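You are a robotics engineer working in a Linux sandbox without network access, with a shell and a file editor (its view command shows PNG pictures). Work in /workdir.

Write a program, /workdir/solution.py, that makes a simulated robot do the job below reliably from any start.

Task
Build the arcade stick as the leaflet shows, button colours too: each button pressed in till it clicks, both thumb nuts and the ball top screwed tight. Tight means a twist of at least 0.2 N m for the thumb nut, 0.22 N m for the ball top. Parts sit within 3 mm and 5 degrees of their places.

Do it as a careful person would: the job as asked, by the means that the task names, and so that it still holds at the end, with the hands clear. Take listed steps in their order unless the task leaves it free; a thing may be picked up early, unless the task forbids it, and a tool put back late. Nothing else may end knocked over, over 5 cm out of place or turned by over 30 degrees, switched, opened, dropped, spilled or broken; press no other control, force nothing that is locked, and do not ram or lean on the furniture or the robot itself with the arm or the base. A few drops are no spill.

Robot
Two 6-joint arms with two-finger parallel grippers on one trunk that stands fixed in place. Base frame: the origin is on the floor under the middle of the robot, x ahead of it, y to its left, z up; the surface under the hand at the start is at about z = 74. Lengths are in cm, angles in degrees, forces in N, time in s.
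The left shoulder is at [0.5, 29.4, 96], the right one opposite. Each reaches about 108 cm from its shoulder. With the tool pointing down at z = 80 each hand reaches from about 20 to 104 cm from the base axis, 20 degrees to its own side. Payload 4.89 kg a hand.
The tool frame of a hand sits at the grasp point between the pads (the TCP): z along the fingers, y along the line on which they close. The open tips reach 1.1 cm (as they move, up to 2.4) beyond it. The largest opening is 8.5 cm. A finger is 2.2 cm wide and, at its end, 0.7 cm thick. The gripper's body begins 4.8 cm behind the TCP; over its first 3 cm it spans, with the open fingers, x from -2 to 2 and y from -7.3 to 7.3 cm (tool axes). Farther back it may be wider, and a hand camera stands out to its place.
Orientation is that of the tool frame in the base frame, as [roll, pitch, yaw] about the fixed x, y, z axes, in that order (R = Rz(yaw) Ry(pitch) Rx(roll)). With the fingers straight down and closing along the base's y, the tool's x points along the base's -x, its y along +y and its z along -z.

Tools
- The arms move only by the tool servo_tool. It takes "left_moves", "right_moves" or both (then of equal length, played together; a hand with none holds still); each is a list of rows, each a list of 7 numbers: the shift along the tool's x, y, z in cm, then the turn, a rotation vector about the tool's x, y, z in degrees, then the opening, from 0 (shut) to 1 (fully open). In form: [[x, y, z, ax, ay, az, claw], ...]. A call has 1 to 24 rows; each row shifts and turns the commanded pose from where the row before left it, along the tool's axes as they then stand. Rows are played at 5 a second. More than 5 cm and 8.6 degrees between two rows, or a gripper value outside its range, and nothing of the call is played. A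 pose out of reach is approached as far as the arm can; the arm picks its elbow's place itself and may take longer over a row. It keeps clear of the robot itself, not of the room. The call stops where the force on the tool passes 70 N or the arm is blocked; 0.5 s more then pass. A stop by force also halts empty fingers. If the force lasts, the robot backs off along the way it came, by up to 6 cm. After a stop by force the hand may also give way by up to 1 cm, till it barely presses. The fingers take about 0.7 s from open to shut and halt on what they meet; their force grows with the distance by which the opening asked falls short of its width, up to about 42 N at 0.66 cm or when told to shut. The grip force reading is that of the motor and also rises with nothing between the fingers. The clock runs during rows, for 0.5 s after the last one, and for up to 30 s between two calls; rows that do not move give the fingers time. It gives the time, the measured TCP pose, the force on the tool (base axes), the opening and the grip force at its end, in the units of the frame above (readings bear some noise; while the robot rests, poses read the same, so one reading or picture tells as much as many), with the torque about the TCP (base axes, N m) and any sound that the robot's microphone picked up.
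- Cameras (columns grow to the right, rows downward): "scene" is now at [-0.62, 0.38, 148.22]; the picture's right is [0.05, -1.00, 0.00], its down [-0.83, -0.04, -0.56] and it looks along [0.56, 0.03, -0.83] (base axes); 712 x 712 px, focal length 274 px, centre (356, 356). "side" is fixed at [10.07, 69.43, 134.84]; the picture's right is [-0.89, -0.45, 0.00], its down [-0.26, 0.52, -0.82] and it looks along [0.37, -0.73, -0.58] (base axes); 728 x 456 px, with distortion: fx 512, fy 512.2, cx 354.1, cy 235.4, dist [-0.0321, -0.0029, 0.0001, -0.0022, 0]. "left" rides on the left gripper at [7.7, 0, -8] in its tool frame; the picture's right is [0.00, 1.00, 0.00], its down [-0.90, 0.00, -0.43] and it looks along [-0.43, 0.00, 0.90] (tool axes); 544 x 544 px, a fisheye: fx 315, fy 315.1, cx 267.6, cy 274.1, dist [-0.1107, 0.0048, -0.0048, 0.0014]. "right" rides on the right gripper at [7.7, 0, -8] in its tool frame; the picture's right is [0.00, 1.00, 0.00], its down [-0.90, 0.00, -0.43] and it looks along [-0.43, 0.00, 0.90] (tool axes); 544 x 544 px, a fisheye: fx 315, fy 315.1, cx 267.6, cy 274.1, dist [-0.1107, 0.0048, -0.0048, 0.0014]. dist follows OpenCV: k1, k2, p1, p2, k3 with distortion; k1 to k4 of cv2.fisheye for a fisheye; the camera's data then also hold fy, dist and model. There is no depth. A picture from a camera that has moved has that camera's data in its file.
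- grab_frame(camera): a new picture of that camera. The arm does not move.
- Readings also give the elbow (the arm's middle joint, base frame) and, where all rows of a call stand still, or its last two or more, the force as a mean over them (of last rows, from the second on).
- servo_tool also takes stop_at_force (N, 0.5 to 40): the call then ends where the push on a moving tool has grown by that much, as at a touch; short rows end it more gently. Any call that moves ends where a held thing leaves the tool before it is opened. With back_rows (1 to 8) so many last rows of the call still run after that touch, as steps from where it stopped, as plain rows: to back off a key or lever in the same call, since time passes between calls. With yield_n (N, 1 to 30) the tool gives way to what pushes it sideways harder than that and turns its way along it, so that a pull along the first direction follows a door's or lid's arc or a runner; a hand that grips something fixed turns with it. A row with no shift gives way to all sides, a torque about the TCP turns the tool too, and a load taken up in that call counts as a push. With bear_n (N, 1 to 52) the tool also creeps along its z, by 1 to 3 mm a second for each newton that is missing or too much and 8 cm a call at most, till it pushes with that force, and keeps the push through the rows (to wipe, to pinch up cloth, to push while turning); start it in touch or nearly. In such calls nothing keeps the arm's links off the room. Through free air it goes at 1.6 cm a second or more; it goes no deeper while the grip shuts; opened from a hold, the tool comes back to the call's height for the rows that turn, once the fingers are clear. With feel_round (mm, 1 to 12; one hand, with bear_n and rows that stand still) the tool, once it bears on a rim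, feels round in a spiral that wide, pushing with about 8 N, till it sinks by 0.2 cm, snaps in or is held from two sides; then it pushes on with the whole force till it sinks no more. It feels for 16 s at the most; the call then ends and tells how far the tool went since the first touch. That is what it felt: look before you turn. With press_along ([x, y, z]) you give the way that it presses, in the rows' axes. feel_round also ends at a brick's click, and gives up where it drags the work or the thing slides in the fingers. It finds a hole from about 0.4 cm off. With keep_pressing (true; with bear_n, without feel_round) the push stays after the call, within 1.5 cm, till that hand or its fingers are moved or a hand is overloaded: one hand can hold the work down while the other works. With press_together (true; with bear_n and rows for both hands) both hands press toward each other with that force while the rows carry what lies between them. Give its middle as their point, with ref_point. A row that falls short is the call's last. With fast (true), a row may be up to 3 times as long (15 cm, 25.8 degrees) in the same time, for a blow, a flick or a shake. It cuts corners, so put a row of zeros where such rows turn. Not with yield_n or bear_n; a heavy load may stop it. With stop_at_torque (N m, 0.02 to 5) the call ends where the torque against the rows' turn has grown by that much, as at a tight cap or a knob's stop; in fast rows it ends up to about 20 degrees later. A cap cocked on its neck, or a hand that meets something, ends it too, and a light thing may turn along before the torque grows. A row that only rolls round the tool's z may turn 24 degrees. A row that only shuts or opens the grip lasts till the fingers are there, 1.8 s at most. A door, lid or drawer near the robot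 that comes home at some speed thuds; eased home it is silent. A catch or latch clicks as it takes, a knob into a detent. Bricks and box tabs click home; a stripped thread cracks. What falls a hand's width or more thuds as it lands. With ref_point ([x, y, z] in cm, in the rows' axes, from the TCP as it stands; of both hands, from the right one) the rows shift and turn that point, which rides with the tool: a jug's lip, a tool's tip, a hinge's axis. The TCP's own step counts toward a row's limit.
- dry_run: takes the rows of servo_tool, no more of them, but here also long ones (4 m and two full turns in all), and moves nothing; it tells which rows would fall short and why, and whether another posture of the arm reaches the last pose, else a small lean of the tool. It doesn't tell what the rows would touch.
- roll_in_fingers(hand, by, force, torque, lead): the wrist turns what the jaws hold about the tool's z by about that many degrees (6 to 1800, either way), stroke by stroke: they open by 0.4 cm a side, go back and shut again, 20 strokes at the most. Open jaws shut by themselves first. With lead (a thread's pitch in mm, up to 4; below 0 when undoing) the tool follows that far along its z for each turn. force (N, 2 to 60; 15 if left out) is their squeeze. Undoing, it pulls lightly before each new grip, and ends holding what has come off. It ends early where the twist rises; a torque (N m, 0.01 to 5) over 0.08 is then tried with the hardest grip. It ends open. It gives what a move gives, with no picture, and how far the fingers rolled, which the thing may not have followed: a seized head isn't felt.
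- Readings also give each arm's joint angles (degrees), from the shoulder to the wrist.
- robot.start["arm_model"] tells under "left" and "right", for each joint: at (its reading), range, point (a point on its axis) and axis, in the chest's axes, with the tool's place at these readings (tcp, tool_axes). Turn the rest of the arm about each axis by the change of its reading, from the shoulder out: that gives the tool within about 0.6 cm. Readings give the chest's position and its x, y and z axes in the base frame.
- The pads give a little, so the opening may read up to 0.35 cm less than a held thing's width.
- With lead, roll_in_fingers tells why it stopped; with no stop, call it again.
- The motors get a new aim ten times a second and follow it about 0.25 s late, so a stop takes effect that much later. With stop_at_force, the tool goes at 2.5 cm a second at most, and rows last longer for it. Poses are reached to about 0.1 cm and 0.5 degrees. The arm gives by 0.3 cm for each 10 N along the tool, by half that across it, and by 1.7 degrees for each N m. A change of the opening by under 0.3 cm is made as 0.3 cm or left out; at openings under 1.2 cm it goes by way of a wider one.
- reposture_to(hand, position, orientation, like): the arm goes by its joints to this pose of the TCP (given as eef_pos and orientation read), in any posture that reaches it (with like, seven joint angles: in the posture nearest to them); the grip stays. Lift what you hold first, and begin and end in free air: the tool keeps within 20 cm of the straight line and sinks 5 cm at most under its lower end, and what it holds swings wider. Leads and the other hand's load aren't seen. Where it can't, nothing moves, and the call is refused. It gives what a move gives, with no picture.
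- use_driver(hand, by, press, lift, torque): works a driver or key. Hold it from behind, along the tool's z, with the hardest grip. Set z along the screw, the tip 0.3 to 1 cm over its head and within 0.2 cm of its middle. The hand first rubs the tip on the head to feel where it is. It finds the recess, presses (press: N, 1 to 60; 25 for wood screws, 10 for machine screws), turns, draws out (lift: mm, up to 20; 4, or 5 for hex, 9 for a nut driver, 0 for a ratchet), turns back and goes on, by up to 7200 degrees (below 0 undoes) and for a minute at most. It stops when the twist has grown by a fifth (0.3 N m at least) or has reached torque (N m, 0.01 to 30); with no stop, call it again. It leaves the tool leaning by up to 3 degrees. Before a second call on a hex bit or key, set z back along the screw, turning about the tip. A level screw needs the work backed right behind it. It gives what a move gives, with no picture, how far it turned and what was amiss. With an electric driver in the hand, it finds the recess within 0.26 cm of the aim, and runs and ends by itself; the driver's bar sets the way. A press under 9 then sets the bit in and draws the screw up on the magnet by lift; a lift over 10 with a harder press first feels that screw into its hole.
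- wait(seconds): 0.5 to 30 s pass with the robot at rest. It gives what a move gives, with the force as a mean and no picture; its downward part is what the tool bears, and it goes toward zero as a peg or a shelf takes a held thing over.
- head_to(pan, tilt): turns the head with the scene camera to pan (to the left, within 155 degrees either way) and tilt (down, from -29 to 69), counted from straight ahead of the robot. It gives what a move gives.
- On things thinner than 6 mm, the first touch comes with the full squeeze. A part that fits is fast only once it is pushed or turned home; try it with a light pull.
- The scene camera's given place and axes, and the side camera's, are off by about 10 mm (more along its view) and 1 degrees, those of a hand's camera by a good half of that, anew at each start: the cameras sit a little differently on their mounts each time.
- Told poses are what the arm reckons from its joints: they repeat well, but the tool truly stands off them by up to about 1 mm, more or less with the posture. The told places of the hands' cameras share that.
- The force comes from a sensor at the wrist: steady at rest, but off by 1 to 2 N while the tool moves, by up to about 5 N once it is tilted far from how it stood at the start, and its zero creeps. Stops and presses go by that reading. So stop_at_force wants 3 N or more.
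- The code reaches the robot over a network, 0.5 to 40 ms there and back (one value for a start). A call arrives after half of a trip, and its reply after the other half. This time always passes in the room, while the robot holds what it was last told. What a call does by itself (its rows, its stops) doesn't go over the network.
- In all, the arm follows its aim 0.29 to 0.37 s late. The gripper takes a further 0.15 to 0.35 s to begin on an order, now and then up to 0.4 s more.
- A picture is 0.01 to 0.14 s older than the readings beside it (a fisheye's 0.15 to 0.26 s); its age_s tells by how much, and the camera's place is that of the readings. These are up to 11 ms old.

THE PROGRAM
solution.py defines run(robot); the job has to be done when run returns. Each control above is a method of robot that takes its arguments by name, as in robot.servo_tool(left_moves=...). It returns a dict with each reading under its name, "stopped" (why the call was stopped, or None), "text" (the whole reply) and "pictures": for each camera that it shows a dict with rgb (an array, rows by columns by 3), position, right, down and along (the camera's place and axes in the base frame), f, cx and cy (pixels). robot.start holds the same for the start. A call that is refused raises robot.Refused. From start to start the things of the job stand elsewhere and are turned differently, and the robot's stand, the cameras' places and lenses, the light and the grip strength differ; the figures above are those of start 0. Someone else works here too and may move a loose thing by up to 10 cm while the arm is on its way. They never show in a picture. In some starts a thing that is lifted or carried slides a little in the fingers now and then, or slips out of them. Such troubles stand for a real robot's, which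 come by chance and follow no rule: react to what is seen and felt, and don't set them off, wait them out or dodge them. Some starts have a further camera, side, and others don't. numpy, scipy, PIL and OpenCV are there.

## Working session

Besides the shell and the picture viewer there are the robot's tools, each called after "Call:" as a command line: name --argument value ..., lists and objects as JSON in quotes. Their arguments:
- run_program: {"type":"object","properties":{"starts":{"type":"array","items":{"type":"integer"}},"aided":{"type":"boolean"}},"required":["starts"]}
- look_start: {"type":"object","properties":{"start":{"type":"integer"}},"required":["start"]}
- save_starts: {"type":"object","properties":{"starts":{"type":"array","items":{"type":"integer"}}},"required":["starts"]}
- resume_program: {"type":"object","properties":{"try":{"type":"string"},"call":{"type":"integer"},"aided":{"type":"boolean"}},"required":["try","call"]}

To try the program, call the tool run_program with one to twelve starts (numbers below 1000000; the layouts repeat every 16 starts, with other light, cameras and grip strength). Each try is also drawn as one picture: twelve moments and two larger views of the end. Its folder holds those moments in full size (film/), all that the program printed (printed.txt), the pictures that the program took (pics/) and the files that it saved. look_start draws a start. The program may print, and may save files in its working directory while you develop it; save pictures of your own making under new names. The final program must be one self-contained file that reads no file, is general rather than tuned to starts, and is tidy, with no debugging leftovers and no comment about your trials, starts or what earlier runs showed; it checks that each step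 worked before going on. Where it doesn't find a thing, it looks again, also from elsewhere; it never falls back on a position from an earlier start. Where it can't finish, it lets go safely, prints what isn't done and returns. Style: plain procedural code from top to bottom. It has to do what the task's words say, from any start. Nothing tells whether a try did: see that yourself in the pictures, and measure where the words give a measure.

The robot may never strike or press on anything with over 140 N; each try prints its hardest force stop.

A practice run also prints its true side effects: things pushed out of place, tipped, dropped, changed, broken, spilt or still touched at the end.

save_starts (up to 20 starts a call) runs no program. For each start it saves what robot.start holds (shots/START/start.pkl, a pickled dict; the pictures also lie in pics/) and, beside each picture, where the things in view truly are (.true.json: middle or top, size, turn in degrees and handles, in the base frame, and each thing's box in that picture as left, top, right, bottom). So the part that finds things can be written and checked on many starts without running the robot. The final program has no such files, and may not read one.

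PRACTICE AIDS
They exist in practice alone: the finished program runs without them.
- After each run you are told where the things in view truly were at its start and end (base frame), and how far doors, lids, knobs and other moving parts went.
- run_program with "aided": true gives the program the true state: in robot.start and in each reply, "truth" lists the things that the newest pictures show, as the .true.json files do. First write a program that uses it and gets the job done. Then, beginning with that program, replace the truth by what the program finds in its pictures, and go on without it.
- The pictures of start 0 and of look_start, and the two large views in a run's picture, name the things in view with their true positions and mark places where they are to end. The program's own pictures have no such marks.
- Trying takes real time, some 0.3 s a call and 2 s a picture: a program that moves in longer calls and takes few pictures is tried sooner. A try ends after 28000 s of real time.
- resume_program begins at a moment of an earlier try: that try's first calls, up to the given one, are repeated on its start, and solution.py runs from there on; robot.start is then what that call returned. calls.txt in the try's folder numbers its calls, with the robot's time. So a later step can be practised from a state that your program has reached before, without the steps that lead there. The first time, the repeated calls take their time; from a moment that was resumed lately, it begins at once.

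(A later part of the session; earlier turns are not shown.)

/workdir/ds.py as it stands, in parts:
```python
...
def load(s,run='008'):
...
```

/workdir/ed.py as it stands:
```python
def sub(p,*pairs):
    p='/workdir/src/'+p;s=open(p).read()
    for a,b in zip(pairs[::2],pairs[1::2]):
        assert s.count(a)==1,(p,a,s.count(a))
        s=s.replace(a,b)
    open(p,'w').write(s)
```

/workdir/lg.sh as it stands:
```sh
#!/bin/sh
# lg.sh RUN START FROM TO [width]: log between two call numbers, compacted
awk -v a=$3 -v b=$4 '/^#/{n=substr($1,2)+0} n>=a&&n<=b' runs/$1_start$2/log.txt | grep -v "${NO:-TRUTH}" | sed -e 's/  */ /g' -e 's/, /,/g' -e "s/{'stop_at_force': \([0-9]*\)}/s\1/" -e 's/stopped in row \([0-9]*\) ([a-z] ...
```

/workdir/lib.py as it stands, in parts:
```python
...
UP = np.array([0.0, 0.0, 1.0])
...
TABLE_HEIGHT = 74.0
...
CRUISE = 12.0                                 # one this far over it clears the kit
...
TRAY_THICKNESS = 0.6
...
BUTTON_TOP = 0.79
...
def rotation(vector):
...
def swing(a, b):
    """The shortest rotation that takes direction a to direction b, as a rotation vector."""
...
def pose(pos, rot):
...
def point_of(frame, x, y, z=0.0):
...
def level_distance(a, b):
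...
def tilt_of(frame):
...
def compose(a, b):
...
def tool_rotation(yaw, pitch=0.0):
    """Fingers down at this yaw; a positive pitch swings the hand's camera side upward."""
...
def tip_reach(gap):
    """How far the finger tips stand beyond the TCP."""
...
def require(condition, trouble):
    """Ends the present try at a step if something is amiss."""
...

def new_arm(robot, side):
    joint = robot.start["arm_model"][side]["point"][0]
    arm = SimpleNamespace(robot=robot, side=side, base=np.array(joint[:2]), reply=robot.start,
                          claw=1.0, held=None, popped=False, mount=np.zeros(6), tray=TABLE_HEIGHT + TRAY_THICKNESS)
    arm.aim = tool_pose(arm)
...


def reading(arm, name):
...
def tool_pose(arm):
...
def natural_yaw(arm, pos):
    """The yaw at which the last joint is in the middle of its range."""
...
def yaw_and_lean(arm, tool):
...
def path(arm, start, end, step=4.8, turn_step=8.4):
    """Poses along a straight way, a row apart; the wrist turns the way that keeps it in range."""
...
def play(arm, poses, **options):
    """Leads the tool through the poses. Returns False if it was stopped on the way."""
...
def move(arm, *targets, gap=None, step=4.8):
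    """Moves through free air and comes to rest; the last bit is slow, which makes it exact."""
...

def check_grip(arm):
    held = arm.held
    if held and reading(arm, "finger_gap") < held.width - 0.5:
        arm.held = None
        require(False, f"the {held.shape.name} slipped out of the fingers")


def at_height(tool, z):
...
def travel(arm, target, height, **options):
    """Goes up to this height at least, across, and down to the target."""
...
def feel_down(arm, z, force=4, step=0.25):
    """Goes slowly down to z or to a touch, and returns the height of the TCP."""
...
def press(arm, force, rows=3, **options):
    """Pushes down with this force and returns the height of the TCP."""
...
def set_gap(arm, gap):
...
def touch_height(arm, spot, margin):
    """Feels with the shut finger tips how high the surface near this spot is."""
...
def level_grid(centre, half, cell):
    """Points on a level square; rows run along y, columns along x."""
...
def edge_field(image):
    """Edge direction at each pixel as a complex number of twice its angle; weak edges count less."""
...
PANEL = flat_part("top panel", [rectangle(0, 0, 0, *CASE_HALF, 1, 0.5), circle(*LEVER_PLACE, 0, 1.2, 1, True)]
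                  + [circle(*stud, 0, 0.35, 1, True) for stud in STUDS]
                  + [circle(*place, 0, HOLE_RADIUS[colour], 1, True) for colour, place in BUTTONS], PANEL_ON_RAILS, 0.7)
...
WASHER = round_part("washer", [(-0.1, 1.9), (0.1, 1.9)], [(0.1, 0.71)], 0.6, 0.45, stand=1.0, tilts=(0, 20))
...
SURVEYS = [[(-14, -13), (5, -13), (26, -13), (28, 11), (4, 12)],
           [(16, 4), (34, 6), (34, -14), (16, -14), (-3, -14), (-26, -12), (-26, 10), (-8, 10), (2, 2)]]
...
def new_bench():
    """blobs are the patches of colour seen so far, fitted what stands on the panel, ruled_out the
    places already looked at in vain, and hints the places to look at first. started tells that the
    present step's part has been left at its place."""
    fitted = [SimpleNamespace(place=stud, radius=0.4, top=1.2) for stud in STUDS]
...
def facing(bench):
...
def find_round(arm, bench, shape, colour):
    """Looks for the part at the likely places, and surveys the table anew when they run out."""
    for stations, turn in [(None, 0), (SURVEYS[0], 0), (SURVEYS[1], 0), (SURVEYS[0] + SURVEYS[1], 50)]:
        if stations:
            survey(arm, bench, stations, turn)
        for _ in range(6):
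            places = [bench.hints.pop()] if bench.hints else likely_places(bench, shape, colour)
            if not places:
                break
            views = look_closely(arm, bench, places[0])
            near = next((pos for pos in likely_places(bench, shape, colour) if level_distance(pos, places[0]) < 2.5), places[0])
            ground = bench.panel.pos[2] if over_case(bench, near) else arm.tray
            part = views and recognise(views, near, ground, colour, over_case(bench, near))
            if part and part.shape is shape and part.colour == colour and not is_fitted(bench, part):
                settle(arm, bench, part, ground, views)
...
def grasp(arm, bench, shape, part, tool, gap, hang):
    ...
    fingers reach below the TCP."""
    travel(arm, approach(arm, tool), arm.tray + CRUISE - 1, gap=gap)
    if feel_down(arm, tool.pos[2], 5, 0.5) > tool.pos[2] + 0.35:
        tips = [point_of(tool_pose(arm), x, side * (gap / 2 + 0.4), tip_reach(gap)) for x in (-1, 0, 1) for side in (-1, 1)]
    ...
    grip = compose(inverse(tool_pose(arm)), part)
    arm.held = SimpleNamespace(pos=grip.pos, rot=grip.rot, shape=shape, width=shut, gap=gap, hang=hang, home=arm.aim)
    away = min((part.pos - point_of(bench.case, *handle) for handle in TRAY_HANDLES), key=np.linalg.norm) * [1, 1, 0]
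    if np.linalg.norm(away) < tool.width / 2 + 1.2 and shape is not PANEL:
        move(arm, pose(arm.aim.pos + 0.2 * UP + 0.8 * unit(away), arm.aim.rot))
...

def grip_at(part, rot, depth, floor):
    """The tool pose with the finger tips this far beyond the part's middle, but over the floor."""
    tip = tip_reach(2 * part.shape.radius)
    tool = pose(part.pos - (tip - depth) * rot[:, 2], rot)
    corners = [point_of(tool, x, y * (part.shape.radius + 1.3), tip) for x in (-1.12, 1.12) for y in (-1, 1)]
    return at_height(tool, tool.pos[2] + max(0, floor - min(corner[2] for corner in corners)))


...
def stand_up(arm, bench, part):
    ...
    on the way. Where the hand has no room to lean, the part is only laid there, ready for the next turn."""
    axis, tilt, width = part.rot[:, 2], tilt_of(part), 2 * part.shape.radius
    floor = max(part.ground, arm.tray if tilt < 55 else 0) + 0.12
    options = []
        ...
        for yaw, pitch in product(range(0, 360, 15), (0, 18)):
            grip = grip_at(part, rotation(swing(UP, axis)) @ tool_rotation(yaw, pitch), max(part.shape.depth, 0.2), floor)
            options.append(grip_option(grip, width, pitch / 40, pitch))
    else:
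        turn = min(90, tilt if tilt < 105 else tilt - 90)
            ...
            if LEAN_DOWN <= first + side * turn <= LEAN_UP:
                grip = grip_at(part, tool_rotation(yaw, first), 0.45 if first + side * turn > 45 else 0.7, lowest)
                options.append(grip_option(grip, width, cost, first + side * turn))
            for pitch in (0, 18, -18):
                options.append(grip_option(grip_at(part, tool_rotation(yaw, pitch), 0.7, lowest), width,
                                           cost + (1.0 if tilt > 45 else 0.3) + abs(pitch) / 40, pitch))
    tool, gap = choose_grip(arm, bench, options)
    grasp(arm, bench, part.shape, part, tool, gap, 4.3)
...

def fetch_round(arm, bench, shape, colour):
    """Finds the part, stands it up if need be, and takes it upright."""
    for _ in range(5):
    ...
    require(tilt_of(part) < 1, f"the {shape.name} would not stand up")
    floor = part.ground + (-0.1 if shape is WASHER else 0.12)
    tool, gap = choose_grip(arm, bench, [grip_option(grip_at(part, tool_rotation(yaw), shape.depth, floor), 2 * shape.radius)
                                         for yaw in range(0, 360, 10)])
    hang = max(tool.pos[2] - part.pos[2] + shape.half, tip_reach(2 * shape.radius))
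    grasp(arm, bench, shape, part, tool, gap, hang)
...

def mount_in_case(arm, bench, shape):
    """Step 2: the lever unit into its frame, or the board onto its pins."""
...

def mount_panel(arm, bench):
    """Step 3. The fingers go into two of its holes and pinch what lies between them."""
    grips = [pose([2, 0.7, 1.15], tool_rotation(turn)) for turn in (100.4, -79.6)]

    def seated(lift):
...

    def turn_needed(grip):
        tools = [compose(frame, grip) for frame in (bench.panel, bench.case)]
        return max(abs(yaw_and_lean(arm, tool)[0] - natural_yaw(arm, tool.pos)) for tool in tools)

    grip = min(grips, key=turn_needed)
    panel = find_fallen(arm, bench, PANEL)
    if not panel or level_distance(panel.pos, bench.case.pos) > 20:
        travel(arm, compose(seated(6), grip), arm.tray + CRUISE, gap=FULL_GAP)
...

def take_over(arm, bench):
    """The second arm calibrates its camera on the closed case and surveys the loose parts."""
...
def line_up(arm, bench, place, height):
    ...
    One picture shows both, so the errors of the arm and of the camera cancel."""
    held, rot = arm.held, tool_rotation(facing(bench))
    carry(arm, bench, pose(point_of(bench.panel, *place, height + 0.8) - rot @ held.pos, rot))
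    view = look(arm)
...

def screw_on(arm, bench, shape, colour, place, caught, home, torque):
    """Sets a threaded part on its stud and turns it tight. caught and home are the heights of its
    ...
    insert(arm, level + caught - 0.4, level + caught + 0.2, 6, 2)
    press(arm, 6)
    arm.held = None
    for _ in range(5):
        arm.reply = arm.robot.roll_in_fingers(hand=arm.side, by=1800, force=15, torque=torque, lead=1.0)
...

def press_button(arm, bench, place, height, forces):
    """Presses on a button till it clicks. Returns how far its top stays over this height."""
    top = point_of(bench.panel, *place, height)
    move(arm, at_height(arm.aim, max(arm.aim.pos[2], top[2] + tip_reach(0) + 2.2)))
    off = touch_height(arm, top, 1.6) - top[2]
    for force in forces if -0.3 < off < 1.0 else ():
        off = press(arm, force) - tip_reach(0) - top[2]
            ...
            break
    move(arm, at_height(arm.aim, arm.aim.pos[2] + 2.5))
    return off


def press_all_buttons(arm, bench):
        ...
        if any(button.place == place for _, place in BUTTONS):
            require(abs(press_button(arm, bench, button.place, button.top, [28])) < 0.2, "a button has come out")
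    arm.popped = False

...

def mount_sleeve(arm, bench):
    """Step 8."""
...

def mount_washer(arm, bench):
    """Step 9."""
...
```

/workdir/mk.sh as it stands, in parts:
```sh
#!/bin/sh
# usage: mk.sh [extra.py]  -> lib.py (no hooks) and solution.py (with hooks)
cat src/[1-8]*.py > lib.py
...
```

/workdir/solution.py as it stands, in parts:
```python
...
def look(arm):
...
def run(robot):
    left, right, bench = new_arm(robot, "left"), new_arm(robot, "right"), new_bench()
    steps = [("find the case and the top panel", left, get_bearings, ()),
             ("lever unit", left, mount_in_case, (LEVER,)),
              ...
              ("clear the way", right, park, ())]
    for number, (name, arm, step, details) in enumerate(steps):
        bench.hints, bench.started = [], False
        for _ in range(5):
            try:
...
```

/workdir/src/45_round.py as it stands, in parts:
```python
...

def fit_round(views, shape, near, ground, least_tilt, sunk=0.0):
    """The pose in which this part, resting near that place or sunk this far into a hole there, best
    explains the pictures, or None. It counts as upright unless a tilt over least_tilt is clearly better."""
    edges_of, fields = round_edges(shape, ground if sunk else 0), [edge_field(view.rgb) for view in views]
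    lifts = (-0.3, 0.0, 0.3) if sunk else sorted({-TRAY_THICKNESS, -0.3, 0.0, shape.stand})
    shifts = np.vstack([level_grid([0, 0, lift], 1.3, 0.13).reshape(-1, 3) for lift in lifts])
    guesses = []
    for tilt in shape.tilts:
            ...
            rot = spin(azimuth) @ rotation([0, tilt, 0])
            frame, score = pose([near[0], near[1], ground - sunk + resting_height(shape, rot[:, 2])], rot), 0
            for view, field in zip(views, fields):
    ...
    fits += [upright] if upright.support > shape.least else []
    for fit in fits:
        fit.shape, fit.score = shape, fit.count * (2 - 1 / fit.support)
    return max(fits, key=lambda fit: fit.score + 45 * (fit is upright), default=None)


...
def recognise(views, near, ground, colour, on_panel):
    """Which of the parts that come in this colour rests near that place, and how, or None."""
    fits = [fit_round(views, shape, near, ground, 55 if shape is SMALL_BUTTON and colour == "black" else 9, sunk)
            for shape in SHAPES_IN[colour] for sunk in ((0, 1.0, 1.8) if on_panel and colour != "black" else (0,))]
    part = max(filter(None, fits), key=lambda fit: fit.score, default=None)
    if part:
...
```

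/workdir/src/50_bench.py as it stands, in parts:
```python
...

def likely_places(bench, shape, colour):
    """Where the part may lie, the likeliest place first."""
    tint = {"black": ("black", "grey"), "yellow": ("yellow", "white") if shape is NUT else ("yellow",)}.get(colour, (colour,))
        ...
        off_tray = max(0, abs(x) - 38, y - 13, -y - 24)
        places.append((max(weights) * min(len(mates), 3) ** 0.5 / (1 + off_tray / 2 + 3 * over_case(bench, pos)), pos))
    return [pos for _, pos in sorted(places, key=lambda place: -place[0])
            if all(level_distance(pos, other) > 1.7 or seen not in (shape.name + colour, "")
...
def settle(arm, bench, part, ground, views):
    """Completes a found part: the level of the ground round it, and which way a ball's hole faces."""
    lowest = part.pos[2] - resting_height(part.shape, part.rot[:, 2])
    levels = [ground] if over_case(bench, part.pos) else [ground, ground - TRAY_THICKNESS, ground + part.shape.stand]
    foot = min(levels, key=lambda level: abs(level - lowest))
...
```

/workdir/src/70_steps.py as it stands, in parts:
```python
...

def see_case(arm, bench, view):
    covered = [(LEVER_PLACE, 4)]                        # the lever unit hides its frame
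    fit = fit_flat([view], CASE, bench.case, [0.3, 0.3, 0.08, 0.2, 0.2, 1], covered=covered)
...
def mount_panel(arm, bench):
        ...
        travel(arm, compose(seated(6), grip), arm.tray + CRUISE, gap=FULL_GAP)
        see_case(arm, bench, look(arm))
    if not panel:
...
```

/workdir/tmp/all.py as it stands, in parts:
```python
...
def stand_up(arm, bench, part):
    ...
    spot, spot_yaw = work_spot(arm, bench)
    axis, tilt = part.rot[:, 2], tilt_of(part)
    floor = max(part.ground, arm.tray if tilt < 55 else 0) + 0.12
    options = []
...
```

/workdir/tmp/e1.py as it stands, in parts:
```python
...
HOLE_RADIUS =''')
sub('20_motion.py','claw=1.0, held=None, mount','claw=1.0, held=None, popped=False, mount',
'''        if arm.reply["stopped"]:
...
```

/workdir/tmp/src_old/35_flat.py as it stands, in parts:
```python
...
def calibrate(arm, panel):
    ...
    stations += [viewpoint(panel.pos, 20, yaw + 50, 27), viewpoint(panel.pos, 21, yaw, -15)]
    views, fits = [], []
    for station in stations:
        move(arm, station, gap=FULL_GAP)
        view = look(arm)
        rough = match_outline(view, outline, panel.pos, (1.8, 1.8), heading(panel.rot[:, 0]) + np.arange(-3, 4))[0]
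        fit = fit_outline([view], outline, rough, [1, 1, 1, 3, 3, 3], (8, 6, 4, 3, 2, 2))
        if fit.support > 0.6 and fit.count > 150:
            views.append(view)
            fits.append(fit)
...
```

```bash
cd /workdir; cp -r src src_bak18; cat > tmp/e2.py <<'EOF'
import sys; sys.path.insert(0,'/workdir')
from ed import sub
sub('45_round.py',
'''    for fit in fits:
        fit.shape, fit.score = shape, fit.count * (2 - 1 / fit.support)
    return max(fits, key=lambda fit: fit.score + 45 * (fit is upright), default=None)
''','''    fits = [fit for fit in fits if fit.count > 40 and lowest_point(shape, fit) > ground - sunk + lifts[0] - 0.35]
    for fit in fits:
        fit.shape, fit.score = shape, fit.count * (2 - 1 / fit.support)
    return max(fits, key=lambda fit: fit.score + 45 * (fit is upright), default=None)
''',
'''def fit_round(views, shape, near, ground, least_tilt, sunk=0.0):
    """The pose in which this part, resting near that place or sunk this far into a hole there, best
    explains the pictures, or None. It counts as upright unless a tilt over least_tilt is clearly better."""
    edges_of, fields = round_edges(shape, ground if sunk else 0), [edge_field(view.rgb) for view in views]
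    lifts = (-0.3, 0.0, 0.3) if sunk else sorted({-TRAY_THICKNESS, -0.3, 0.0, shape.stand})
    shifts = np.vstack([level_grid([0, 0, lift], 1.3, 0.13).reshape(-1, 3) for lift in lifts])
''','''def lowest_point(shape, frame):
    return frame.pos[2] - resting_height(shape, frame.rot[:, 2])


def fit_round(views, shape, near, ground, lifts, least_tilt):
    """The pose in which this part best explains the pictures, or None. It is near that place, its lowest
    point one of the lifts over the ground. It counts as upright unless a tilt over least_tilt is clearly better."""
    edges_of, fields = round_edges(shape, ground if max(lifts) < 0 else 0), [edge_field(view.rgb) for view in views]
    shifts = np.vstack([level_grid([0, 0, lift - lifts[0]], 1.3, 0.13).reshape(-1, 3) for lift in set(lifts)])
''',
'''ground - sunk + resting_height(shape, rot[:, 2])]''','''ground + lifts[0] + resting_height(shape, rot[:, 2])]''',
'''lowest_point(shape, fit) > ground - sunk + lifts[0] - 0.35]''','''lowest_point(shape, fit) > ground + min(lifts) - 0.5]''',
'''    fits = [fit_round(views, shape, near, ground, 55 if shape is SMALL_BUTTON and colour == "black" else 9, sunk)
            for shape in SHAPES_IN[colour] for sunk in ((0, 1.0, 1.8) if on_panel and colour != "black" else (0,))]
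''','''    fits = []
    for shape in SHAPES_IN[colour]:
        levels = [(0.0,) if on_panel else (0.0, -0.3, -TRAY_THICKNESS, shape.stand)]
        if on_panel and colour != "black":                      # an empty hole looks like a sunken black part
            levels += [(-1.0, -0.7, -1.3), (-1.8, -1.5, -2.1)]
        least_tilt = 55 if shape is SMALL_BUTTON and colour == "black" else 9
        fits += [fit_round(views, shape, near, ground, lifts, least_tilt) for lifts in levels]
''')
sub('50_bench.py',
'''    lowest = part.pos[2] - resting_height(part.shape, part.rot[:, 2])
''','''    lowest = lowest_point(part.shape, part)
''',
'''def likely_places(bench, shape, colour):
    """Where the part may lie, the likeliest place first."""''','''def likely_places(bench, shape, colour):
    """Where the part may lie, the likeliest place first. One that was lost is searched for before its twin."""''',
'''        places.append((max(weights) * min(len(mates), 3) ** 0.5 / (1 + off_tray / 2 + 3 * over_case(bench, pos)), pos))
''','''        doubt = 3 * over_case(bench, pos) if bench.lost_at is None else level_distance(pos, bench.lost_at) / 3
        places.append((max(weights) * min(len(mates), 3) ** 0.5 / (1 + off_tray / 2 + doubt), pos))
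''')
EOF
python3 tmp/e2.py; grep -n "hints\|started" src/*.py
```

```text
src/50_bench.py:12:    places already looked at in vain, and hints the places to look at first. started tells that the
src/50_bench.py:16:                           ruled_out=[], hints=[], started=False, leaflet=np.empty((0, 3)), snags=np.empty((0, 3)))
src/50_bench.py:182:            places = [bench.hints.pop()] if bench.hints else likely_places(bench, shape, colour)
src/50_bench.py:243:    if not bench.hints:
src/50_bench.py:245:    place = bench.hints.pop()
src/60_handle.py:70:    bench.hints = [compose(tool_pose(arm), arm.held).pos]
src/70_steps.py:186:    bench.hints = [arm.aim.pos]
src/70_steps.py:221:    if not bench.started:
src/70_steps.py:225:        arm.held, bench.started = None, True
src/70_steps.py:227:    bench.hints = [point_of(bench.panel, *place)]
src/70_steps.py:229:    bench.started = abs(off) < 0.2
src/70_steps.py:230:    require(bench.started, "the button did not click in")
src/90_run.py:15:            bench.hints = bench.hints or [arm.aim.pos]
src/90_run.py:39:        bench.hints, bench.started = [], False
```

```bash
cd /workdir; cat > tmp/e3.py <<'EOF'
import sys; sys.path.insert(0,'/workdir')
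from ed import sub
sub('20_motion.py',
'''def new_arm(robot, side):
''','''def new_arm(robot, side):
    """aim is the commanded pose, held the part in the fingers, hint where the present step's part was left
    or lost, mount the error of the camera's told place, and popped whether a button was heard to come loose."""
''',
'''claw=1.0, held=None, popped=False, mount=np.zeros(6), tray=TABLE_HEIGHT + TRAY_THICKNESS)''',
'''claw=1.0, held=None, hint=None, popped=False, mount=np.zeros(6),
                          tray=TABLE_HEIGHT + TRAY_THICKNESS)''',
'''def check_grip(arm):
    held = arm.held
    if held and reading(arm, "finger_gap") < held.width - 0.5:
        arm.held = None
''','''def note_let_go(arm):
    if arm.held:
        arm.hint, arm.held = compose(tool_pose(arm), arm.held).pos, None


def check_grip(arm):
    held = arm.held
    if held and reading(arm, "finger_gap") < held.width - 0.5:
        note_let_go(arm)
''')
sub('50_bench.py',
'''    """blobs are the patches of colour seen so far, fitted what stands on the panel, ruled_out the
    places already looked at in vain, and hints the places to look at first. started tells that the
    present step's part has been left at its place."""''','''    """blobs are the patches of colour seen so far, fitted what stands on the panel, ruled_out the
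    places already looked at in vain, and snags the points where a finger met something unseen."""''',
'''ruled_out=[], hints=[], started=False, leaflet''','''ruled_out=[], leaflet''',
'''def likely_places(bench, shape, colour):''','''def likely_places(bench, shape, colour, hint):''',
'''if bench.lost_at is None else level_distance(pos, bench.lost_at) / 3''','''if hint is None else level_distance(pos, hint) / 3''',
'''    for stations, turn in [(None, 0), (SURVEYS[0], 0), (SURVEYS[1], 0), (SURVEYS[0] + SURVEYS[1], 50)]:
        if stations:
            survey(arm, bench, stations, turn)
        for _ in range(6):
            places = [bench.hints.pop()] if bench.hints else likely_places(bench, shape, colour)
            if not places:
                break
            views = look_closely(arm, bench, places[0])
            near = next((pos for pos in likely_places(bench, shape, colour) if level_distance(pos, places[0]) < 2.5), places[0])
''','''    for stations, turn in [(None, 0), (SURVEYS[0], 0), (SURVEYS[1], 0), (SURVEYS[0] + SURVEYS[1], 50)]:
        if stations:
            survey(arm, bench, stations, turn)
        hint = None if stations else arm.hint
        for count in range(6):
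            places = [hint] if hint is not None and count == 0 else likely_places(bench, shape, colour, hint)
            if not places:
                break
            views = look_closely(arm, bench, places[0])
            nearby = [pos for pos in likely_places(bench, shape, colour, hint) if level_distance(pos, places[0]) < 2.5]
            near = (nearby + places)[0]
''',
'''    if not bench.hints:
        return None
    place = bench.hints.pop()
    views = look_closely(arm, bench, place)
    for tilt in (0, 10, 20, 30) if views else ():
        planes = [pose([*place[:2], ''','''    views = arm.hint is not None and look_closely(arm, bench, arm.hint)
    for tilt in (0, 10, 20, 30) if views else ():
        planes = [pose([*arm.hint[:2], ''')
sub('60_handle.py',
'''    travel(arm, approach(arm, tool), arm.tray + CRUISE - 1, gap=gap)
''','''    arm.hint = part.pos
    travel(arm, approach(arm, tool), arm.tray + CRUISE - 1, gap=gap)
''',
'''    arm.held = SimpleNamespace(pos=grip.pos, rot=grip.rot, shape=shape, width=shut, gap=gap, hang=hang, home=arm.aim)
''','''    arm.held = SimpleNamespace(pos=grip.pos, rot=grip.rot, shape=shape, width=shut, gap=gap, hang=hang,
                               pitch=tool.end, home=arm.aim)
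''',
'''    arm.held = None
    set_gap(arm, gap)
''','''    note_let_go(arm)
    set_gap(arm, gap)
''',
'''    bench.hints = [compose(tool_pose(arm), arm.held).pos]
''','',
'''def grip_at(part, rot, depth, floor):
    """The tool pose with the finger tips this far beyond the part's middle, but over the floor."""
''','''def round_grip(part, rot, depth, floor, cost, end):
    """The grip with the finger tips this far beyond the part's middle, but over the floor."""
''',
'''    return at_height(tool, tool.pos[2] + max(0, floor - min(corner[2] for corner in corners)))
''','''    lift = max(0, floor - min(corner[2] for corner in corners))
    return grip_option(at_height(tool, tool.pos[2] + lift), 2 * part.shape.radius, cost + lift, end)
''',
'''    axis, tilt, width = part.rot[:, 2], tilt_of(part), 2 * part.shape.radius
''','''    axis, tilt = part.rot[:, 2], tilt_of(part)
''',
'''            grip = grip_at(part, rotation(swing(UP, axis)) @ tool_rotation(yaw, pitch), max(part.shape.depth, 0.2), floor)
            options.append(grip_option(grip, width, pitch / 40, pitch))
''','''            rot = rotation(swing(UP, axis)) @ tool_rotation(yaw, pitch)
            options.append(round_grip(part, rot, max(part.shape.depth, 0.2), floor, pitch / 40, pitch))
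''',
'''                grip = grip_at(part, tool_rotation(yaw, first), 0.45 if first + side * turn > 45 else 0.7, lowest)
                options.append(grip_option(grip, width, cost, first + side * turn))
            for pitch in (0, 18, -18):
                options.append(grip_option(grip_at(part, tool_rotation(yaw, pitch), 0.7, lowest), width,
                                           cost + (1.0 if tilt > 45 else 0.3) + abs(pitch) / 40, pitch))
''','''                depth = 0.45 if first + side * turn > 45 else 0.7
                options.append(round_grip(part, tool_rotation(yaw, first), depth, lowest, cost, first + side * turn))
            cost += 1.0 if tilt > 45 else 0.3
            options += [round_grip(part, tool_rotation(yaw, pitch), 0.7, lowest, cost + abs(pitch) / 40, pitch)
                        for pitch in (0, 18, -18)]
''',
'''    floor = part.ground + (-0.1 if shape is WASHER else 0.12)
    tool, gap = choose_grip(arm, bench, [grip_option(grip_at(part, tool_rotation(yaw), shape.depth, floor), 2 * shape.radius)
                                         for yaw in range(0, 360, 10)])
''','''    tool, gap = choose_grip(arm, bench, [upright_grip(part, yaw) for yaw in range(0, 360, 10)])
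''',
'''def fetch_round(arm, bench, shape, colour):
''','''def upright_grip(part, yaw):
    """A washer that lies flat on the ground is so low that only the corners of the finger tips hold it."""
    if part.pos[2] > part.ground + 0.45:
        return round_grip(part, tool_rotation(yaw), part.shape.depth, part.ground + 0.12, 0, 0)
    rot = tool_rotation(yaw, 20)
    return grip_option(pose(part.pos - rot @ [CORNER, 0, 2.25] - 0.15 * UP, rot), 2 * part.shape.radius - 0.1, 0, 20)


def fetch_round(arm, bench, shape, colour):
''')
sub('70_steps.py',
'''    held, rot = arm.held, tool_rotation(facing(bench))
''','''    held, rot = arm.held, tool_rotation(facing(bench), arm.held.pitch)
''',
'''    press(arm, 6)
    arm.held = None
''','''    press(arm, 6)
    note_let_go(arm)
''',
'''    bench.hints = [arm.aim.pos]
''','',
'''def press_button(arm, bench, place, height, forces):
    """Presses on a button till it clicks. Returns how far its top stays over this height."""
    top = point_of(bench.panel, *place, height)
    move(arm, at_height(arm.aim, max(arm.aim.pos[2], top[2] + tip_reach(0) + 2.2)))
    off = touch_height(arm, top, 1.6) - top[2]
''','''def press_button(arm, bench, place, forces=(14, 28, 40)):
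    """Presses on the button in this hole till it clicks. Returns whether there is one, down on the panel."""
    top = point_of(bench.panel, *place, BUTTON_TOP)
    above = pose(top + (tip_reach(0) + 3.2) * UP, tool_rotation(facing(bench)))
    travel(arm, above, above.pos[2])
    off = touch_height(arm, top, 3.0) - top[2]
''',
'''    move(arm, at_height(arm.aim, arm.aim.pos[2] + 2.5))
    return off
''','''    move(arm, at_height(arm.aim, above.pos[2]))
    return abs(off) < 0.2
''',
'''            require(abs(press_button(arm, bench, button.place, button.top, [28])) < 0.2, "a button has come out")
''','''            require(press_button(arm, bench, button.place, [28]), "a button has come out")
''',
'''    if not bench.started:
''','''    left_on_panel = arm.hint is not None and over_case(bench, arm.hint)
    if not (left_on_panel and press_button(arm, bench, place)):
''',
'''        arm.held, bench.started = None, True
        set_gap(arm, 2 * shape.radius + 0.8)
    bench.hints = [point_of(bench.panel, *place)]
    off = press_button(arm, bench, place, BUTTON_TOP, (14, 28, 40))
    bench.started = abs(off) < 0.2
    require(bench.started, "the button did not click in")
''','''        note_let_go(arm)
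        set_gap(arm, 2 * shape.radius + 0.8)
        require(press_button(arm, bench, place), "the button did not click in")
''')
sub('90_run.py',
'''            bench.hints = bench.hints or [arm.aim.pos]
''','',
'''        bench.hints, bench.started = [], False
        for _ in range(5):''','''        arm.hint = None
        for _ in range(6):''')
EOF
python3 tmp/e3.py; ./mk.sh; ./py -c "
from lib import *
r=tool_rotation(-150,20); print(r[2])"; python3 undef.py 2>&1 | tail; cat py
```

```text
[ 0.34202014  0.         -0.93969262]
Traceback (most recent call last):
  File "/workdir/undef.py", line 2, in <module>
    src=open(sys.argv[1]).read()
             ~~~~~~~~^^^
IndexError: list index out of range
#!/bin/sh
OMP_NUM_THREADS=1 PYTHONPATH=/workdir:$PYTHONPATH exec python3 "$@"
```

```bash
cd /workdir; cat > tmp/e4.py <<'EOF'
import sys; sys.path.insert(0,'/workdir')
from ed import sub
sub('60_handle.py',
'''    """A washer that lies flat on the ground is so low that only the corners of the finger tips hold it."""
    if part.pos[2] > part.ground + 0.45:
''','''    """A washer that is off its stand lies so low that only the corners of the finger tips hold it."""
    if part.shape is not WASHER or part.pos[2] > part.ground + 0.45:
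''','[CORNER, 0, 2.25]','[-0.9, 0, 2.25]')
sub('70_steps.py',
'''    grips = [pose([2, 0.7, 1.15], tool_rotation(turn)) for turn in (100.4, -79.6)]
''','''    grips = [pose([2, y, 1.15], tool_rotation(turn)) for y in (0.7, -3.2) for turn in (100.4, -79.6)]
    panel = find_fallen(arm, bench, PANEL)
''',
'''    def turn_needed(grip):
        tools = [compose(frame, grip) for frame in (bench.panel, bench.case)]
        return max(abs(yaw_and_lean(arm, tool)[0] - natural_yaw(arm, tool.pos)) for tool in tools)

    grip = min(grips, key=turn_needed)
    panel = find_fallen(arm, bench, PANEL)
''','''    def drawback(grip):
        tools = [compose(frame, grip) for frame in (panel or bench.panel, bench.case)]
        turn = max(abs(yaw_and_lean(arm, tool)[0] - natural_yaw(arm, tool.pos)) for tool in tools)
        return room(bench.snags, tools[0], 7.0) < 0, abs(grip.pos[1]), turn

    grip = min(grips, key=drawback)
''')
EOF
python3 tmp/e4.py; ./mk.sh; python3 undef.py lib.py | tail; cat > tmp/resume.py <<'EOF'
# usage: resume.py RUNDIR CALL [hintx hinty] -> appends a resume preamble to solution.py
import sys,pickle,base64,re
sys.path.insert(0,'/workdir')
run,call=sys.argv[1],int(sys.argv[2])
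import lib,__main__
f=open(f'runs/{run}/states.pk','rb'); S=[]
while True:
    try: S.append(pickle.load(f))
    except EOFError: break
s=[x for x in S if x['call']<=call][-1]
steps=[l for l in open(f'runs/{run}/log.txt') if ' STEP ' in l and int(l.split()[0][1:])<=call]
print(s['call'],s['step'],steps[-1].strip())
b=s['bench']; a=s['arm']
hint=(b.hints[-1] if b.hints else None) if hasattr(b,'hints') else a.get('hint')
a['hint']=hint; a['held']=None
names={'mount_in_case':None}
n=len(b.fitted)
if s['step']=='mount_in_case': idx=1 if n==2 else 2
elif s['step']=='mount_panel': idx=3
elif s['step']=='take_over': idx=5
elif s['step']=='mount_sleeve': idx=20
elif s['step']=='mount_washer': idx=21
elif s['step']=='screw_on' and n>10: idx=22
else: idx=6+n-3
stop=int(sys.argv[3]) if len(sys.argv)>3 else 1
blob=base64.b64encode(pickle.dumps((b,a))).decode()
src=open('solution.py').read()
src=src.replace('''    left, right, bench = new_arm(robot, "left"), new_arm(robot, "right"), new_bench()
''','''    import pickle,base64
    bench,_a=pickle.loads(base64.b64decode("%s"))
    left=right=SimpleNamespace(robot=robot,reply=robot.start,**_a)
'''%blob)
src=src.replace('''    for number, (name, arm, step, details) in enumerate(steps):
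        arm.hint = None
''','''    steps=steps[%d:%d]
    for number, (name, arm, step, details) in enumerate(steps):
        if number: arm.hint = None
'''%(idx,idx+stop))
open('solution.py','w').write(src)
print('resume at call',s['call'],'step',idx,'hint',hint)
EOF
./py tmp/resume.py 018_start119 675 2; grep -c STEP runs/018_start119/log.txt; grep "STEP mount_washer" runs/018_start119/log.txt
```

```text
unused local place in post
unused local radius in post
unused local pos in forget_blobs
unused local radius in forget_blobs
unused local tint in likely_places
unused local blob in likely_places
unused local shape in find_fallen
unused local tilt in find_fallen
unused local arm in see_case
unused globals ['BOARD', 'get_bearings', 'mount_button', 'mount_in_case', 'mount_panel', 'mount_sleeve', 'mount_washer', 'new_arm', 'new_bench', 'screw_on', 'take_over']
673 mount_washer #673 STEP mount_washer []
resume at call 673 step 21 hint [ 37.40826395 -10.36393064  87.19554231]
29
#656 STEP mount_washer []
#673 STEP mount_washer []
#690 STEP mount_washer []
#707 STEP mount_washer []
#724 STEP mount_washer []
```

Call:
resume_program --try "018_start119" --call 673 --aided true

```text
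start 119: the program ran to its end; ended at 1684 s after 115 calls; force stops 0; side effects: none; picture: runs/021_start119/film.png
truly, at the start (base frame, cm): encoder board middle [32.1, 9.7, 75.2], turned 56.0 degrees; lever unit middle [31.0, 21.5, 78.6], turned 99.0 degrees; top panel middle [41.5, 35.5, 76.6], turned 0.0 degrees; shaft sleeve middle [23.8, -10.4, 76.2], turned -66.0 degrees; dust washer middle [34.2, -21.5, 75.7], turned -90.0 degrees; thumb nut middle [33.4, -3.6, 75.3], turned 71.0 degrees; thumb nut middle [25.5, -4.5, 75.3], turned 42.0 degrees; ball top middle [28.0, -15.0, 76.6], turned -90.0 degrees; blue arcade button middle [46.6, -15.0, 76.0], turned -90.0 degrees; blue arcade button middle [25.4, -20.7, 76.0], turned -118.0 degrees; red arcade button middle [53.8, -5.6, 76.0], turned 5.0 degrees; red arcade button middle [40.4, -15.0, 76.0], turned -90.0 degrees; yellow arcade button middle [61.5, -21.5, 75.4], turned 149.0 degrees; yellow arcade button middle [40.9, -6.5, 76.0], turned -154.0 degrees; green arcade button middle [46.6, -21.5, 76.0], turned -90.0 degrees; green arcade button middle [52.8, -15.0, 76.0], turned -90.0 degrees
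truly, at the end (base frame, cm): encoder board middle [45.9, 6.0, 76.4], turned -91.0 degrees; lever unit middle [45.5, 17.5, 79.3], turned 90.0 degrees; top panel middle [45.9, 10.0, 79.5], turned -91.0 degrees; shaft sleeve middle [45.5, 17.5, 80.8], turned -109.0 degrees; dust washer middle [45.5, 17.5, 79.8], turned -150.0 degrees; thumb nut middle [52.1, -0.9, 80.4], turned -9.0 degrees; thumb nut middle [39.7, 20.8, 80.4], turned -29.0 degrees; ball top middle [45.5, 17.5, 84.0], turned -12.0 degrees; blue arcade button middle [42.1, 11.8, 79.1], turned -112.0 degrees; blue arcade button middle [46.0, 11.8, 79.1], turned -153.0 degrees; red arcade button middle [43.4, 8.0, 79.1], turned -83.0 degrees; red arcade button middle [47.3, 7.9, 79.1], turned -119.0 degrees; yellow arcade button middle [43.3, 4.2, 79.1], turned 134.0 degrees; yellow arcade button middle [47.2, 4.1, 79.1], turned 134.0 degrees; green arcade button middle [42.5, 0.4, 79.1], turned -100.0 degrees; green arcade button middle [46.4, 0.3, 79.1], turned 176.0 degrees
[#15] dust washer: the fingers did not shut on the washer
[#32] dust washer: the fingers did not shut on the washer
[#50] dust washer: the washer slipped out of the fingers
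[#115] The arcade stick is built.
[#115] cpu 18 s, real 1648 s
```

```bash
cd /workdir; NO=XX ./lg.sh 021 119 0 92 | grep -E "recognise|choose_grip|feel_down|set_gap|TRUTH|fit_held|carry|!!!|press" | cut -c1-220
```

```text
 TRUTH encoder board [45.8,6.0,76.4] y-91 t0; lever unit [45.5,17.4,79.3] y89 t0; top panel [45.9,10.0,79.5] y-91 t0; shaft sleeve [45.5,17.5,80.8] y-111 t0; dust washer [36.4,-11.9,74.7] y-101 t0; thumb nut [52.1,-0.9,8
 = recognise <find_round want black near [ 35.9 -11.9]: black washer [36.4,-11.95,74.69] rv[-0.0,-0.0,-0.0] sup 0.86 n128 tilt 0 2.0s
 = choose_grip <fetch_round [36.34,-11.99,76.99] rv[41.5,-155.1,7.3] gap 5.1 room 2.78 cost 0.0
#14 1348 R feel_down<grasp<fetch_round s5 [36.21,-12.06,77.04] [-180.0,-20.0,-149.9] Tz 0.06 g 5.11 0.1 
#15 1349 R set_gap<grasp<fetch_round [36.31,-11.92,77.36] [179.8,-19.8,-149.8] F [-1.8,-0.7,3.3] Tz 0.04 g 0.0 20.0 stopped in row 1 (right hand): the held thing left the tool; the commanded pose is now the measured one
 TRUTH dust washer [36.6,-12.2,74.7] y-106 t0
!!!! dust washer: the fingers did not shut on the washer
#16 1351 R set_gap<release<recover [36.36,-11.98,77.41] [179.9,-19.7,-149.9] F [-0.6,-0.7,4.4] Tz 0.04 g 0.63 0.0 
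 TRUTH dust washer [36.6,-12.1,74.7] y-105 t0
 = recognise <find_round want black near [ 36.1 -12.2]: black washer [36.6,-12.1,74.7] rv[-0.0,-0.0,-0.0] sup 0.86 n127 tilt 0 2.0s
 = choose_grip <fetch_round [36.53,-12.13,76.99] rv[41.5,-155.1,7.3] gap 5.1 room 2.76 cost 0.0
#31 1373 R feel_down<grasp<fetch_round s5 [36.69,-12.06,76.98] [-180.0,-20.1,-149.9] Tz 0.07 g 5.11 0.1 
#32 1375 R set_gap<grasp<fetch_round [36.75,-12.02,77.36] [179.8,-19.8,-149.8] F [-2.1,-0.6,4.0] Tz 0.05 g 0.0 21.2 stopped in row 1 (right hand): the held thing left the tool; the commanded pose is now the measured one
 TRUTH dust washer [36.6,-12.4,74.7] y-108 t0
!!!! dust washer: the fingers did not shut on the washer
#33 1378 R set_gap<release<recover [36.79,-12.04,77.39] [179.6,-19.7,-149.8] F [-2.3,-0.8,5.6] Tz 0.04 g 0.63 0.0 
 TRUTH dust washer [36.7,-12.4,74.7] y-108 t0
 = recognise <find_round want black near [ 36.1 -12.4]: black washer [36.7,-12.36,74.7] rv[-0.0,0.0,-0.0] sup 0.86 n127 tilt 0 1.8s
 = choose_grip <fetch_round [36.63,-12.4,76.99] rv[41.5,-155.1,7.3] gap 5.1 room 2.86 cost 0.0
#48 1400 R feel_down<grasp<fetch_round s5 [36.54,-12.46,76.97] [179.9,-19.8,-150.2] Tz 0.05 g 5.11 0.0 
#49 1402 R set_gap<grasp<fetch_round [36.61,-12.45,77.15] [-180.0,-19.5,-150.2] F [-0.2,-1.1,5.8] Tz 0.02 g 3.64 28.1 
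#50 1403 R move<travel<carry [36.49,-12.46,84.62] [179.9,-19.7,-150.1] Tz 0.02 g 1.29 1.8 stopped in row 4 (right hand): the held thing left the tool; the commanded pose is now the measured one
 TRUTH dust washer [36.8,-12.5,74.7] y-120 t0
!!!! dust washer: the washer slipped out of the fingers
#51 1404 R set_gap<release<recover [36.49,-12.46,84.63] [179.9,-19.7,-150.1] g 2.03 0.0 
 = recognise <find_round want black near [ 36.2 -12.5]: black washer [36.85,-12.47,74.63] rv[-0.0,-0.0,-0.0] sup 0.88 n130 tilt 0 1.7s
 = choose_grip <fetch_round [36.78,-12.51,76.99] rv[41.5,-155.1,7.3] gap 5.1 room 2.84 cost 0.0
#66 1426 R feel_down<grasp<fetch_round s5 [36.73,-12.5,76.95] [-179.9,-19.8,-150.0] Tz 0.03 g 5.11 0.0 
#67 1428 R set_gap<grasp<fetch_round [36.79,-12.46,77.16] [-179.9,-19.9,-150.0] F [0.0,-0.3,6.5] Tz 0.04 g 3.6 28.3 
#68 1433 R move<travel<carry [45.46,17.4,87.31] [179.8,-19.9,178.8] F [-2.3,-0.9,0.4] Tz -0.04 g 3.6 27.9 
 TRUTH dust washer [45.5,17.4,84.9] y-151 t0
 = fit_held <line_up [45.45,17.4,84.87] rv[0.2,0.0,-0.0] sup 0.81 n52 d[-0.05,-0.01,0.0]
 TRUTH dust washer [45.5,17.5,84.0] y-151 t0
#71 1439 R feel_down<insert<mount_washer s3 [45.49,17.51,82.82] [179.8,-19.9,178.8] F [-2.1,-0.3,0.8] g 3.6 28.6 
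 TRUTH dust washer [45.5,17.5,80.4] y-151 t0
#72 1440 R set_gap<release<mount_washer [45.49,17.51,82.82] [179.8,-19.9,178.8] F [-2.1,-0.6,0.9] g 4.97 0.1 
 TRUTH dust washer [45.5,17.5,79.8] y-150 t0
 = recognise <find_round want red near [ 28.3 -14.9]: red ball top [28.07,-15.01,76.46] rv[0.0,0.0,-0.0] sup 1.00 n89 tilt 0 1.0s
```

```bash
cd /workdir; cat > tmp/xw.py <<'EOF'
def run(robot):
    arm = SimpleNamespace(robot=robot, side='right', base=np.array([6,-42.]), reply=robot.start, claw=5.25/8.5, held=None, popped=False, mount=np.zeros(6), tray=74.6)
    arm.aim=tool_pose(arm)
    def where():
        r=robot.grab_frame(camera='right'); t=[t for t in r['truth'] if 'washer' in t['name']]
        return t[0] if t else None
    rng=np.random.default_rng(0)
    move(arm,pose([*arm.aim.pos[:2],82],arm.aim.rot))
    t=where(); c=np.array(t['centre'])
    for pitch,dz,g0,cx in [(20,0.15,4.4,-.9),(20,0.4,4.4,-.9),(20,0.4,5.1,-.9),(32,0.15,5.1,-.9),(32,0.4,5.1,-.9),(32,0.4,4.4,-.9),(20,0.4,4.4,-.6),(20,0.4,4.4,-1.2)]:
      res=[]
      for rep in range(3):
        rot=tool_rotation(-150,pitch)
        p=c-rot@[cx,0,2.25]+[*rng.normal(0,.07,2),0]
        p[2]=74.6+2.22*np.cos(np.radians(pitch))+1.12*np.sin(np.radians(pitch))
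        move(arm,pose(p+2*UP,rot),gap=g0)
        z=feel_down(arm,p[2]-dz,5,0.5); f0=reading(arm,'contact_force')[2]
        g=set_gap(arm,0); f1=reading(arm,'contact_force')[2]; st=arm.reply['stopped']
        play(arm,path(arm,arm.aim,at_height(arm.aim,z+6),3)+[at_height(arm.aim,z+6)]*3); g2=reading(arm,'finger_gap')
        if g2>3: t=where(); tl=t['tilt']; move(arm,at_height(arm.aim,z+0.3))
        else: tl=None
        set_gap(arm,5.2); move(arm,at_height(arm.aim,81))
        t=where(); c=np.array(t['centre'])
        res.append('%s g%.2f f%.0f/%.0f t%s%s'%('OK' if g2>3 else '--',g,f0,f1,tl,' 70N' if st and '70' in st else ''))
      print(pitch,dz,g0,cx,res)
EOF
./mk.sh tmp/xw.py
```

```text
(no output)
```

Call:
resume_program --try "018_start119" --call 686 --aided true

```text
start 119: the program ran to its end; ended at 1613 s after 216 calls; force stops 0; side effects: none; picture: runs/022_start119/film.png
truly, at the start (base frame, cm): encoder board middle [32.1, 9.7, 75.2], turned 56.0 degrees; lever unit middle [31.0, 21.5, 78.6], turned 99.0 degrees; top panel middle [41.5, 35.5, 76.6], turned 0.0 degrees; shaft sleeve middle [23.8, -10.4, 76.2], turned -66.0 degrees; dust washer middle [34.2, -21.5, 75.7], turned -90.0 degrees; thumb nut middle [33.4, -3.6, 75.3], turned 71.0 degrees; thumb nut middle [25.5, -4.5, 75.3], turned 42.0 degrees; ball top middle [28.0, -15.0, 76.6], turned -90.0 degrees; blue arcade button middle [46.6, -15.0, 76.0], turned -90.0 degrees; blue arcade button middle [25.4, -20.7, 76.0], turned -118.0 degrees; red arcade button middle [53.8, -5.6, 76.0], turned 5.0 degrees; red arcade button middle [40.4, -15.0, 76.0], turned -90.0 degrees; yellow arcade button middle [61.5, -21.5, 75.4], turned 149.0 degrees;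 yellow arcade button middle [40.9, -6.5, 76.0], turned -154.0 degrees; green arcade button middle [46.6, -21.5, 76.0], turned -90.0 degrees; green arcade button middle [52.8, -15.0, 76.0], turned -90.0 degrees
truly, at the end (base frame, cm): lever unit middle [45.5, 17.4, 79.3], turned 89.0 degrees; top panel middle [45.9, 10.0, 79.5], turned -91.0 degrees; shaft sleeve middle [45.5, 17.5, 80.8], turned -111.0 degrees; dust washer middle [37.8, -11.4, 74.7], turned -114.0 degrees; thumb nut middle [52.1, -0.9, 80.4], turned -9.0 degrees; thumb nut middle [39.7, 20.8, 80.4], turned -29.0 degrees; ball top middle [28.0, -15.0, 76.6], turned -90.0 degrees; blue arcade button middle [42.1, 11.8, 79.1], turned -112.0 degrees; blue arcade button middle [46.0, 11.8, 79.1], turned -153.0 degrees; red arcade button middle [43.4, 8.0, 79.1], turned -83.0 degrees; red arcade button middle [47.3, 7.9, 79.1], turned -119.0 degrees; yellow arcade button middle [43.3, 4.2, 79.1], turned 134.0 degrees; yellow arcade button middle [47.2, 4.1, 79.1], turned 134.0 degrees; green arcade button middle [42.5, 0.4, 79.1], turned -100.0 degrees; green arcade button middle [46.4, 0.4, 79.1], turned 176.0 degrees; white option button middle [51.6, 5.9, 79.3], turned 136.0 degrees
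[#26] 20 0.15 4.4 -0.9 ['-- g0.00 f2/2 tNone', '-- g0.00 f1/7 tNone', 'OK g3.64 f2/3 t1']
[#54] 20 0.4 4.4 -0.9 ['OK g3.64 f2/4 t1', 'OK g3.60 f2/4 t0', 'OK g3.64 f2/4 t0']
[#81] 20 0.4 5.1 -0.9 ['OK g3.60 f2/5 t0', 'OK g3.60 f3/9 t1', 'OK g3.60 f1/9 t0']
[#108] 32 0.15 5.1 -0.9 ['OK g3.64 f1/8 t2', 'OK g3.60 f1/6 t0', 'OK g3.60 f1/7 t0']
[#135] 32 0.4 5.1 -0.9 ['OK g3.60 f4/7 t0', 'OK g3.60 f2/7 t2', 'OK g3.60 f2/7 t1']
[#162] 32 0.4 4.4 -0.9 ['OK g3.60 f2/4 t1', 'OK g3.60 f2/4 t1', 'OK g3.60 f3/4 t0']
[#189] 20 0.4 4.4 -0.6 ['OK g3.60 f2/5 t0', 'OK g3.60 f1/4 t0', 'OK g3.60 f2/4 t0']
[#216] 20 0.4 4.4 -1.2 ['OK g3.60 f2/4 t0', 'OK g3.60 f2/5 t1', 'OK g3.60 f2/6 t0']
[#216] cpu 2 s, real 402 s
```

```bash
cd /workdir; python3 - <<'EOF'
from ed import sub
sub('60_handle.py','''    rot = tool_rotation(yaw, 20)
    return grip_option(pose(part.pos - rot @ [-0.9, 0, 2.25] - 0.15 * UP, rot), 2 * part.shape.radius - 0.1, 0, 20)
''','''    rot = tool_rotation(yaw, 28)
    return grip_option(pose(part.pos - rot @ [-0.9, 0, 2.25] - 0.27 * UP, rot), 2 * part.shape.radius - 0.1, 0, 28)
''')
sub('70_steps.py','def see_case(arm, bench, view):','def see_case(bench, view):','''        see_case(arm, bench, view)
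        see_held''','''        see_case(bench, view)
        see_held''','''    see_case(arm, bench, view)
    fit =''','''    see_case(bench, view)
    fit =''','see_case(arm, bench, look(arm))','see_case(bench, look(arm))')
EOF
./mk.sh; grep "STEP" runs/018_start116/log.txt | tail -5; ./py tmp/resume.py 018_start116 650 1; cp solution.py tmp/s116.py; ./mk.sh; grep "STEP" runs/018_start114/log.txt | tail -5;  ./py tmp/resume.py 018_start114 107 1; cp solution.py tmp/s114.py; cp tmp/s116.py solution.py
```

```text
#633 STEP mount_washer []
#650 STEP mount_washer []
#671 STEP mount_washer []
#687 STEP mount_washer []
#704 STEP mount_washer []
650 mount_washer #650 STEP mount_washer []
resume at call 650 step 21 hint [ 45.89571201 -20.95092403  87.20786874]
#95 STEP mount_panel []
#107 STEP mount_panel []
#116 STEP mount_panel []
#125 STEP mount_panel []
#134 STEP mount_panel []
107 mount_panel #107 STEP mount_panel []
resume at call 107 step 3 hint [56.60445479  8.22281198 87.11078955]
```

Call:
resume_program --try "018_start116" --call 650 --aided true

```text
start 116: the program ran to its end; ended at 1444 s after 103 calls; force stops 0; side effects: none; picture: runs/023_start116/film.png
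truly, at the start (base frame, cm): encoder board middle [40.0, 3.5, 75.2], turned -90.0 degrees; lever unit middle [43.5, 11.8, 78.6], turned -9.0 degrees; top panel middle [51.5, 30.5, 76.6], turned 0.0 degrees; shaft sleeve middle [35.7, -0.8, 76.2], turned -177.0 degrees; dust washer middle [44.2, -26.5, 75.7], turned -90.0 degrees; thumb nut middle [45.1, -0.3, 75.3], turned -160.0 degrees; thumb nut middle [32.9, -5.5, 75.0], turned -67.0 degrees; ball top middle [34.0, -21.3, 76.3], turned -63.0 degrees; blue arcade button middle [56.6, -20.0, 76.0], turned -90.0 degrees; blue arcade button middle [50.4, -26.5, 76.0], turned -90.0 degrees; red arcade button middle [64.8, -12.0, 76.0], turned 148.0 degrees; red arcade button middle [50.4, -20.0, 76.0], turned -90.0 degrees; yellow arcade button middle [63.7, -32.2, 76.0], turned -14.0 degrees; yellow arcade button middle [50.4, -13.5, 76.0], turned -90.0 degrees; green arcade button middle [56.6, -26.5, 76.0], turned -90.0 degrees; green arcade button middle [34.7, -15.4, 76.0], turned 162.0 degrees
truly, at the end (base frame, cm): encoder board middle [56.0, 1.1, 76.4], turned -90.0 degrees; lever unit middle [55.5, 12.5, 79.3], turned 90.0 degrees; top panel middle [56.0, 5.0, 79.5], turned -91.0 degrees; shaft sleeve middle [55.5, 12.5, 80.8], turned 142.0 degrees; dust washer middle [55.6, 12.5, 79.8], turned -77.0 degrees; thumb nut middle [49.7, 15.8, 80.4], turned 170.0 degrees; thumb nut middle [62.3, -5.8, 80.4], turned -29.0 degrees; ball top middle [34.0, -21.3, 76.3], turned -63.0 degrees; blue arcade button middle [52.1, 6.8, 79.1], turned -102.0 degrees; blue arcade button middle [56.0, 6.8, 79.1], turned -90.0 degrees; red arcade button middle [57.4, 3.0, 79.1], turned 168.0 degrees; red arcade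 button middle [53.5, 3.0, 79.1], turned -99.0 degrees; yellow arcade button middle [57.3, -0.8, 79.1], turned -63.0 degrees; yellow arcade button middle [53.4, -0.8, 79.1], turned -136.0 degrees; green arcade button middle [56.5, -4.6, 79.1], turned -92.0 degrees; green arcade button middle [52.6, -4.6, 79.1], turned 140.0 degrees
[#34] dust washer: the fingers did not shut on the washer
[#57] dust washer: the washer slipped out of the fingers
[#74] dust washer: the fingers did not shut on the washer
[#103] The arcade stick is built.
[#103] cpu 23 s, real 1467 s
```

```bash
cd /workdir; cp tmp/s114.py solution.py
```

```text
(no output)
```

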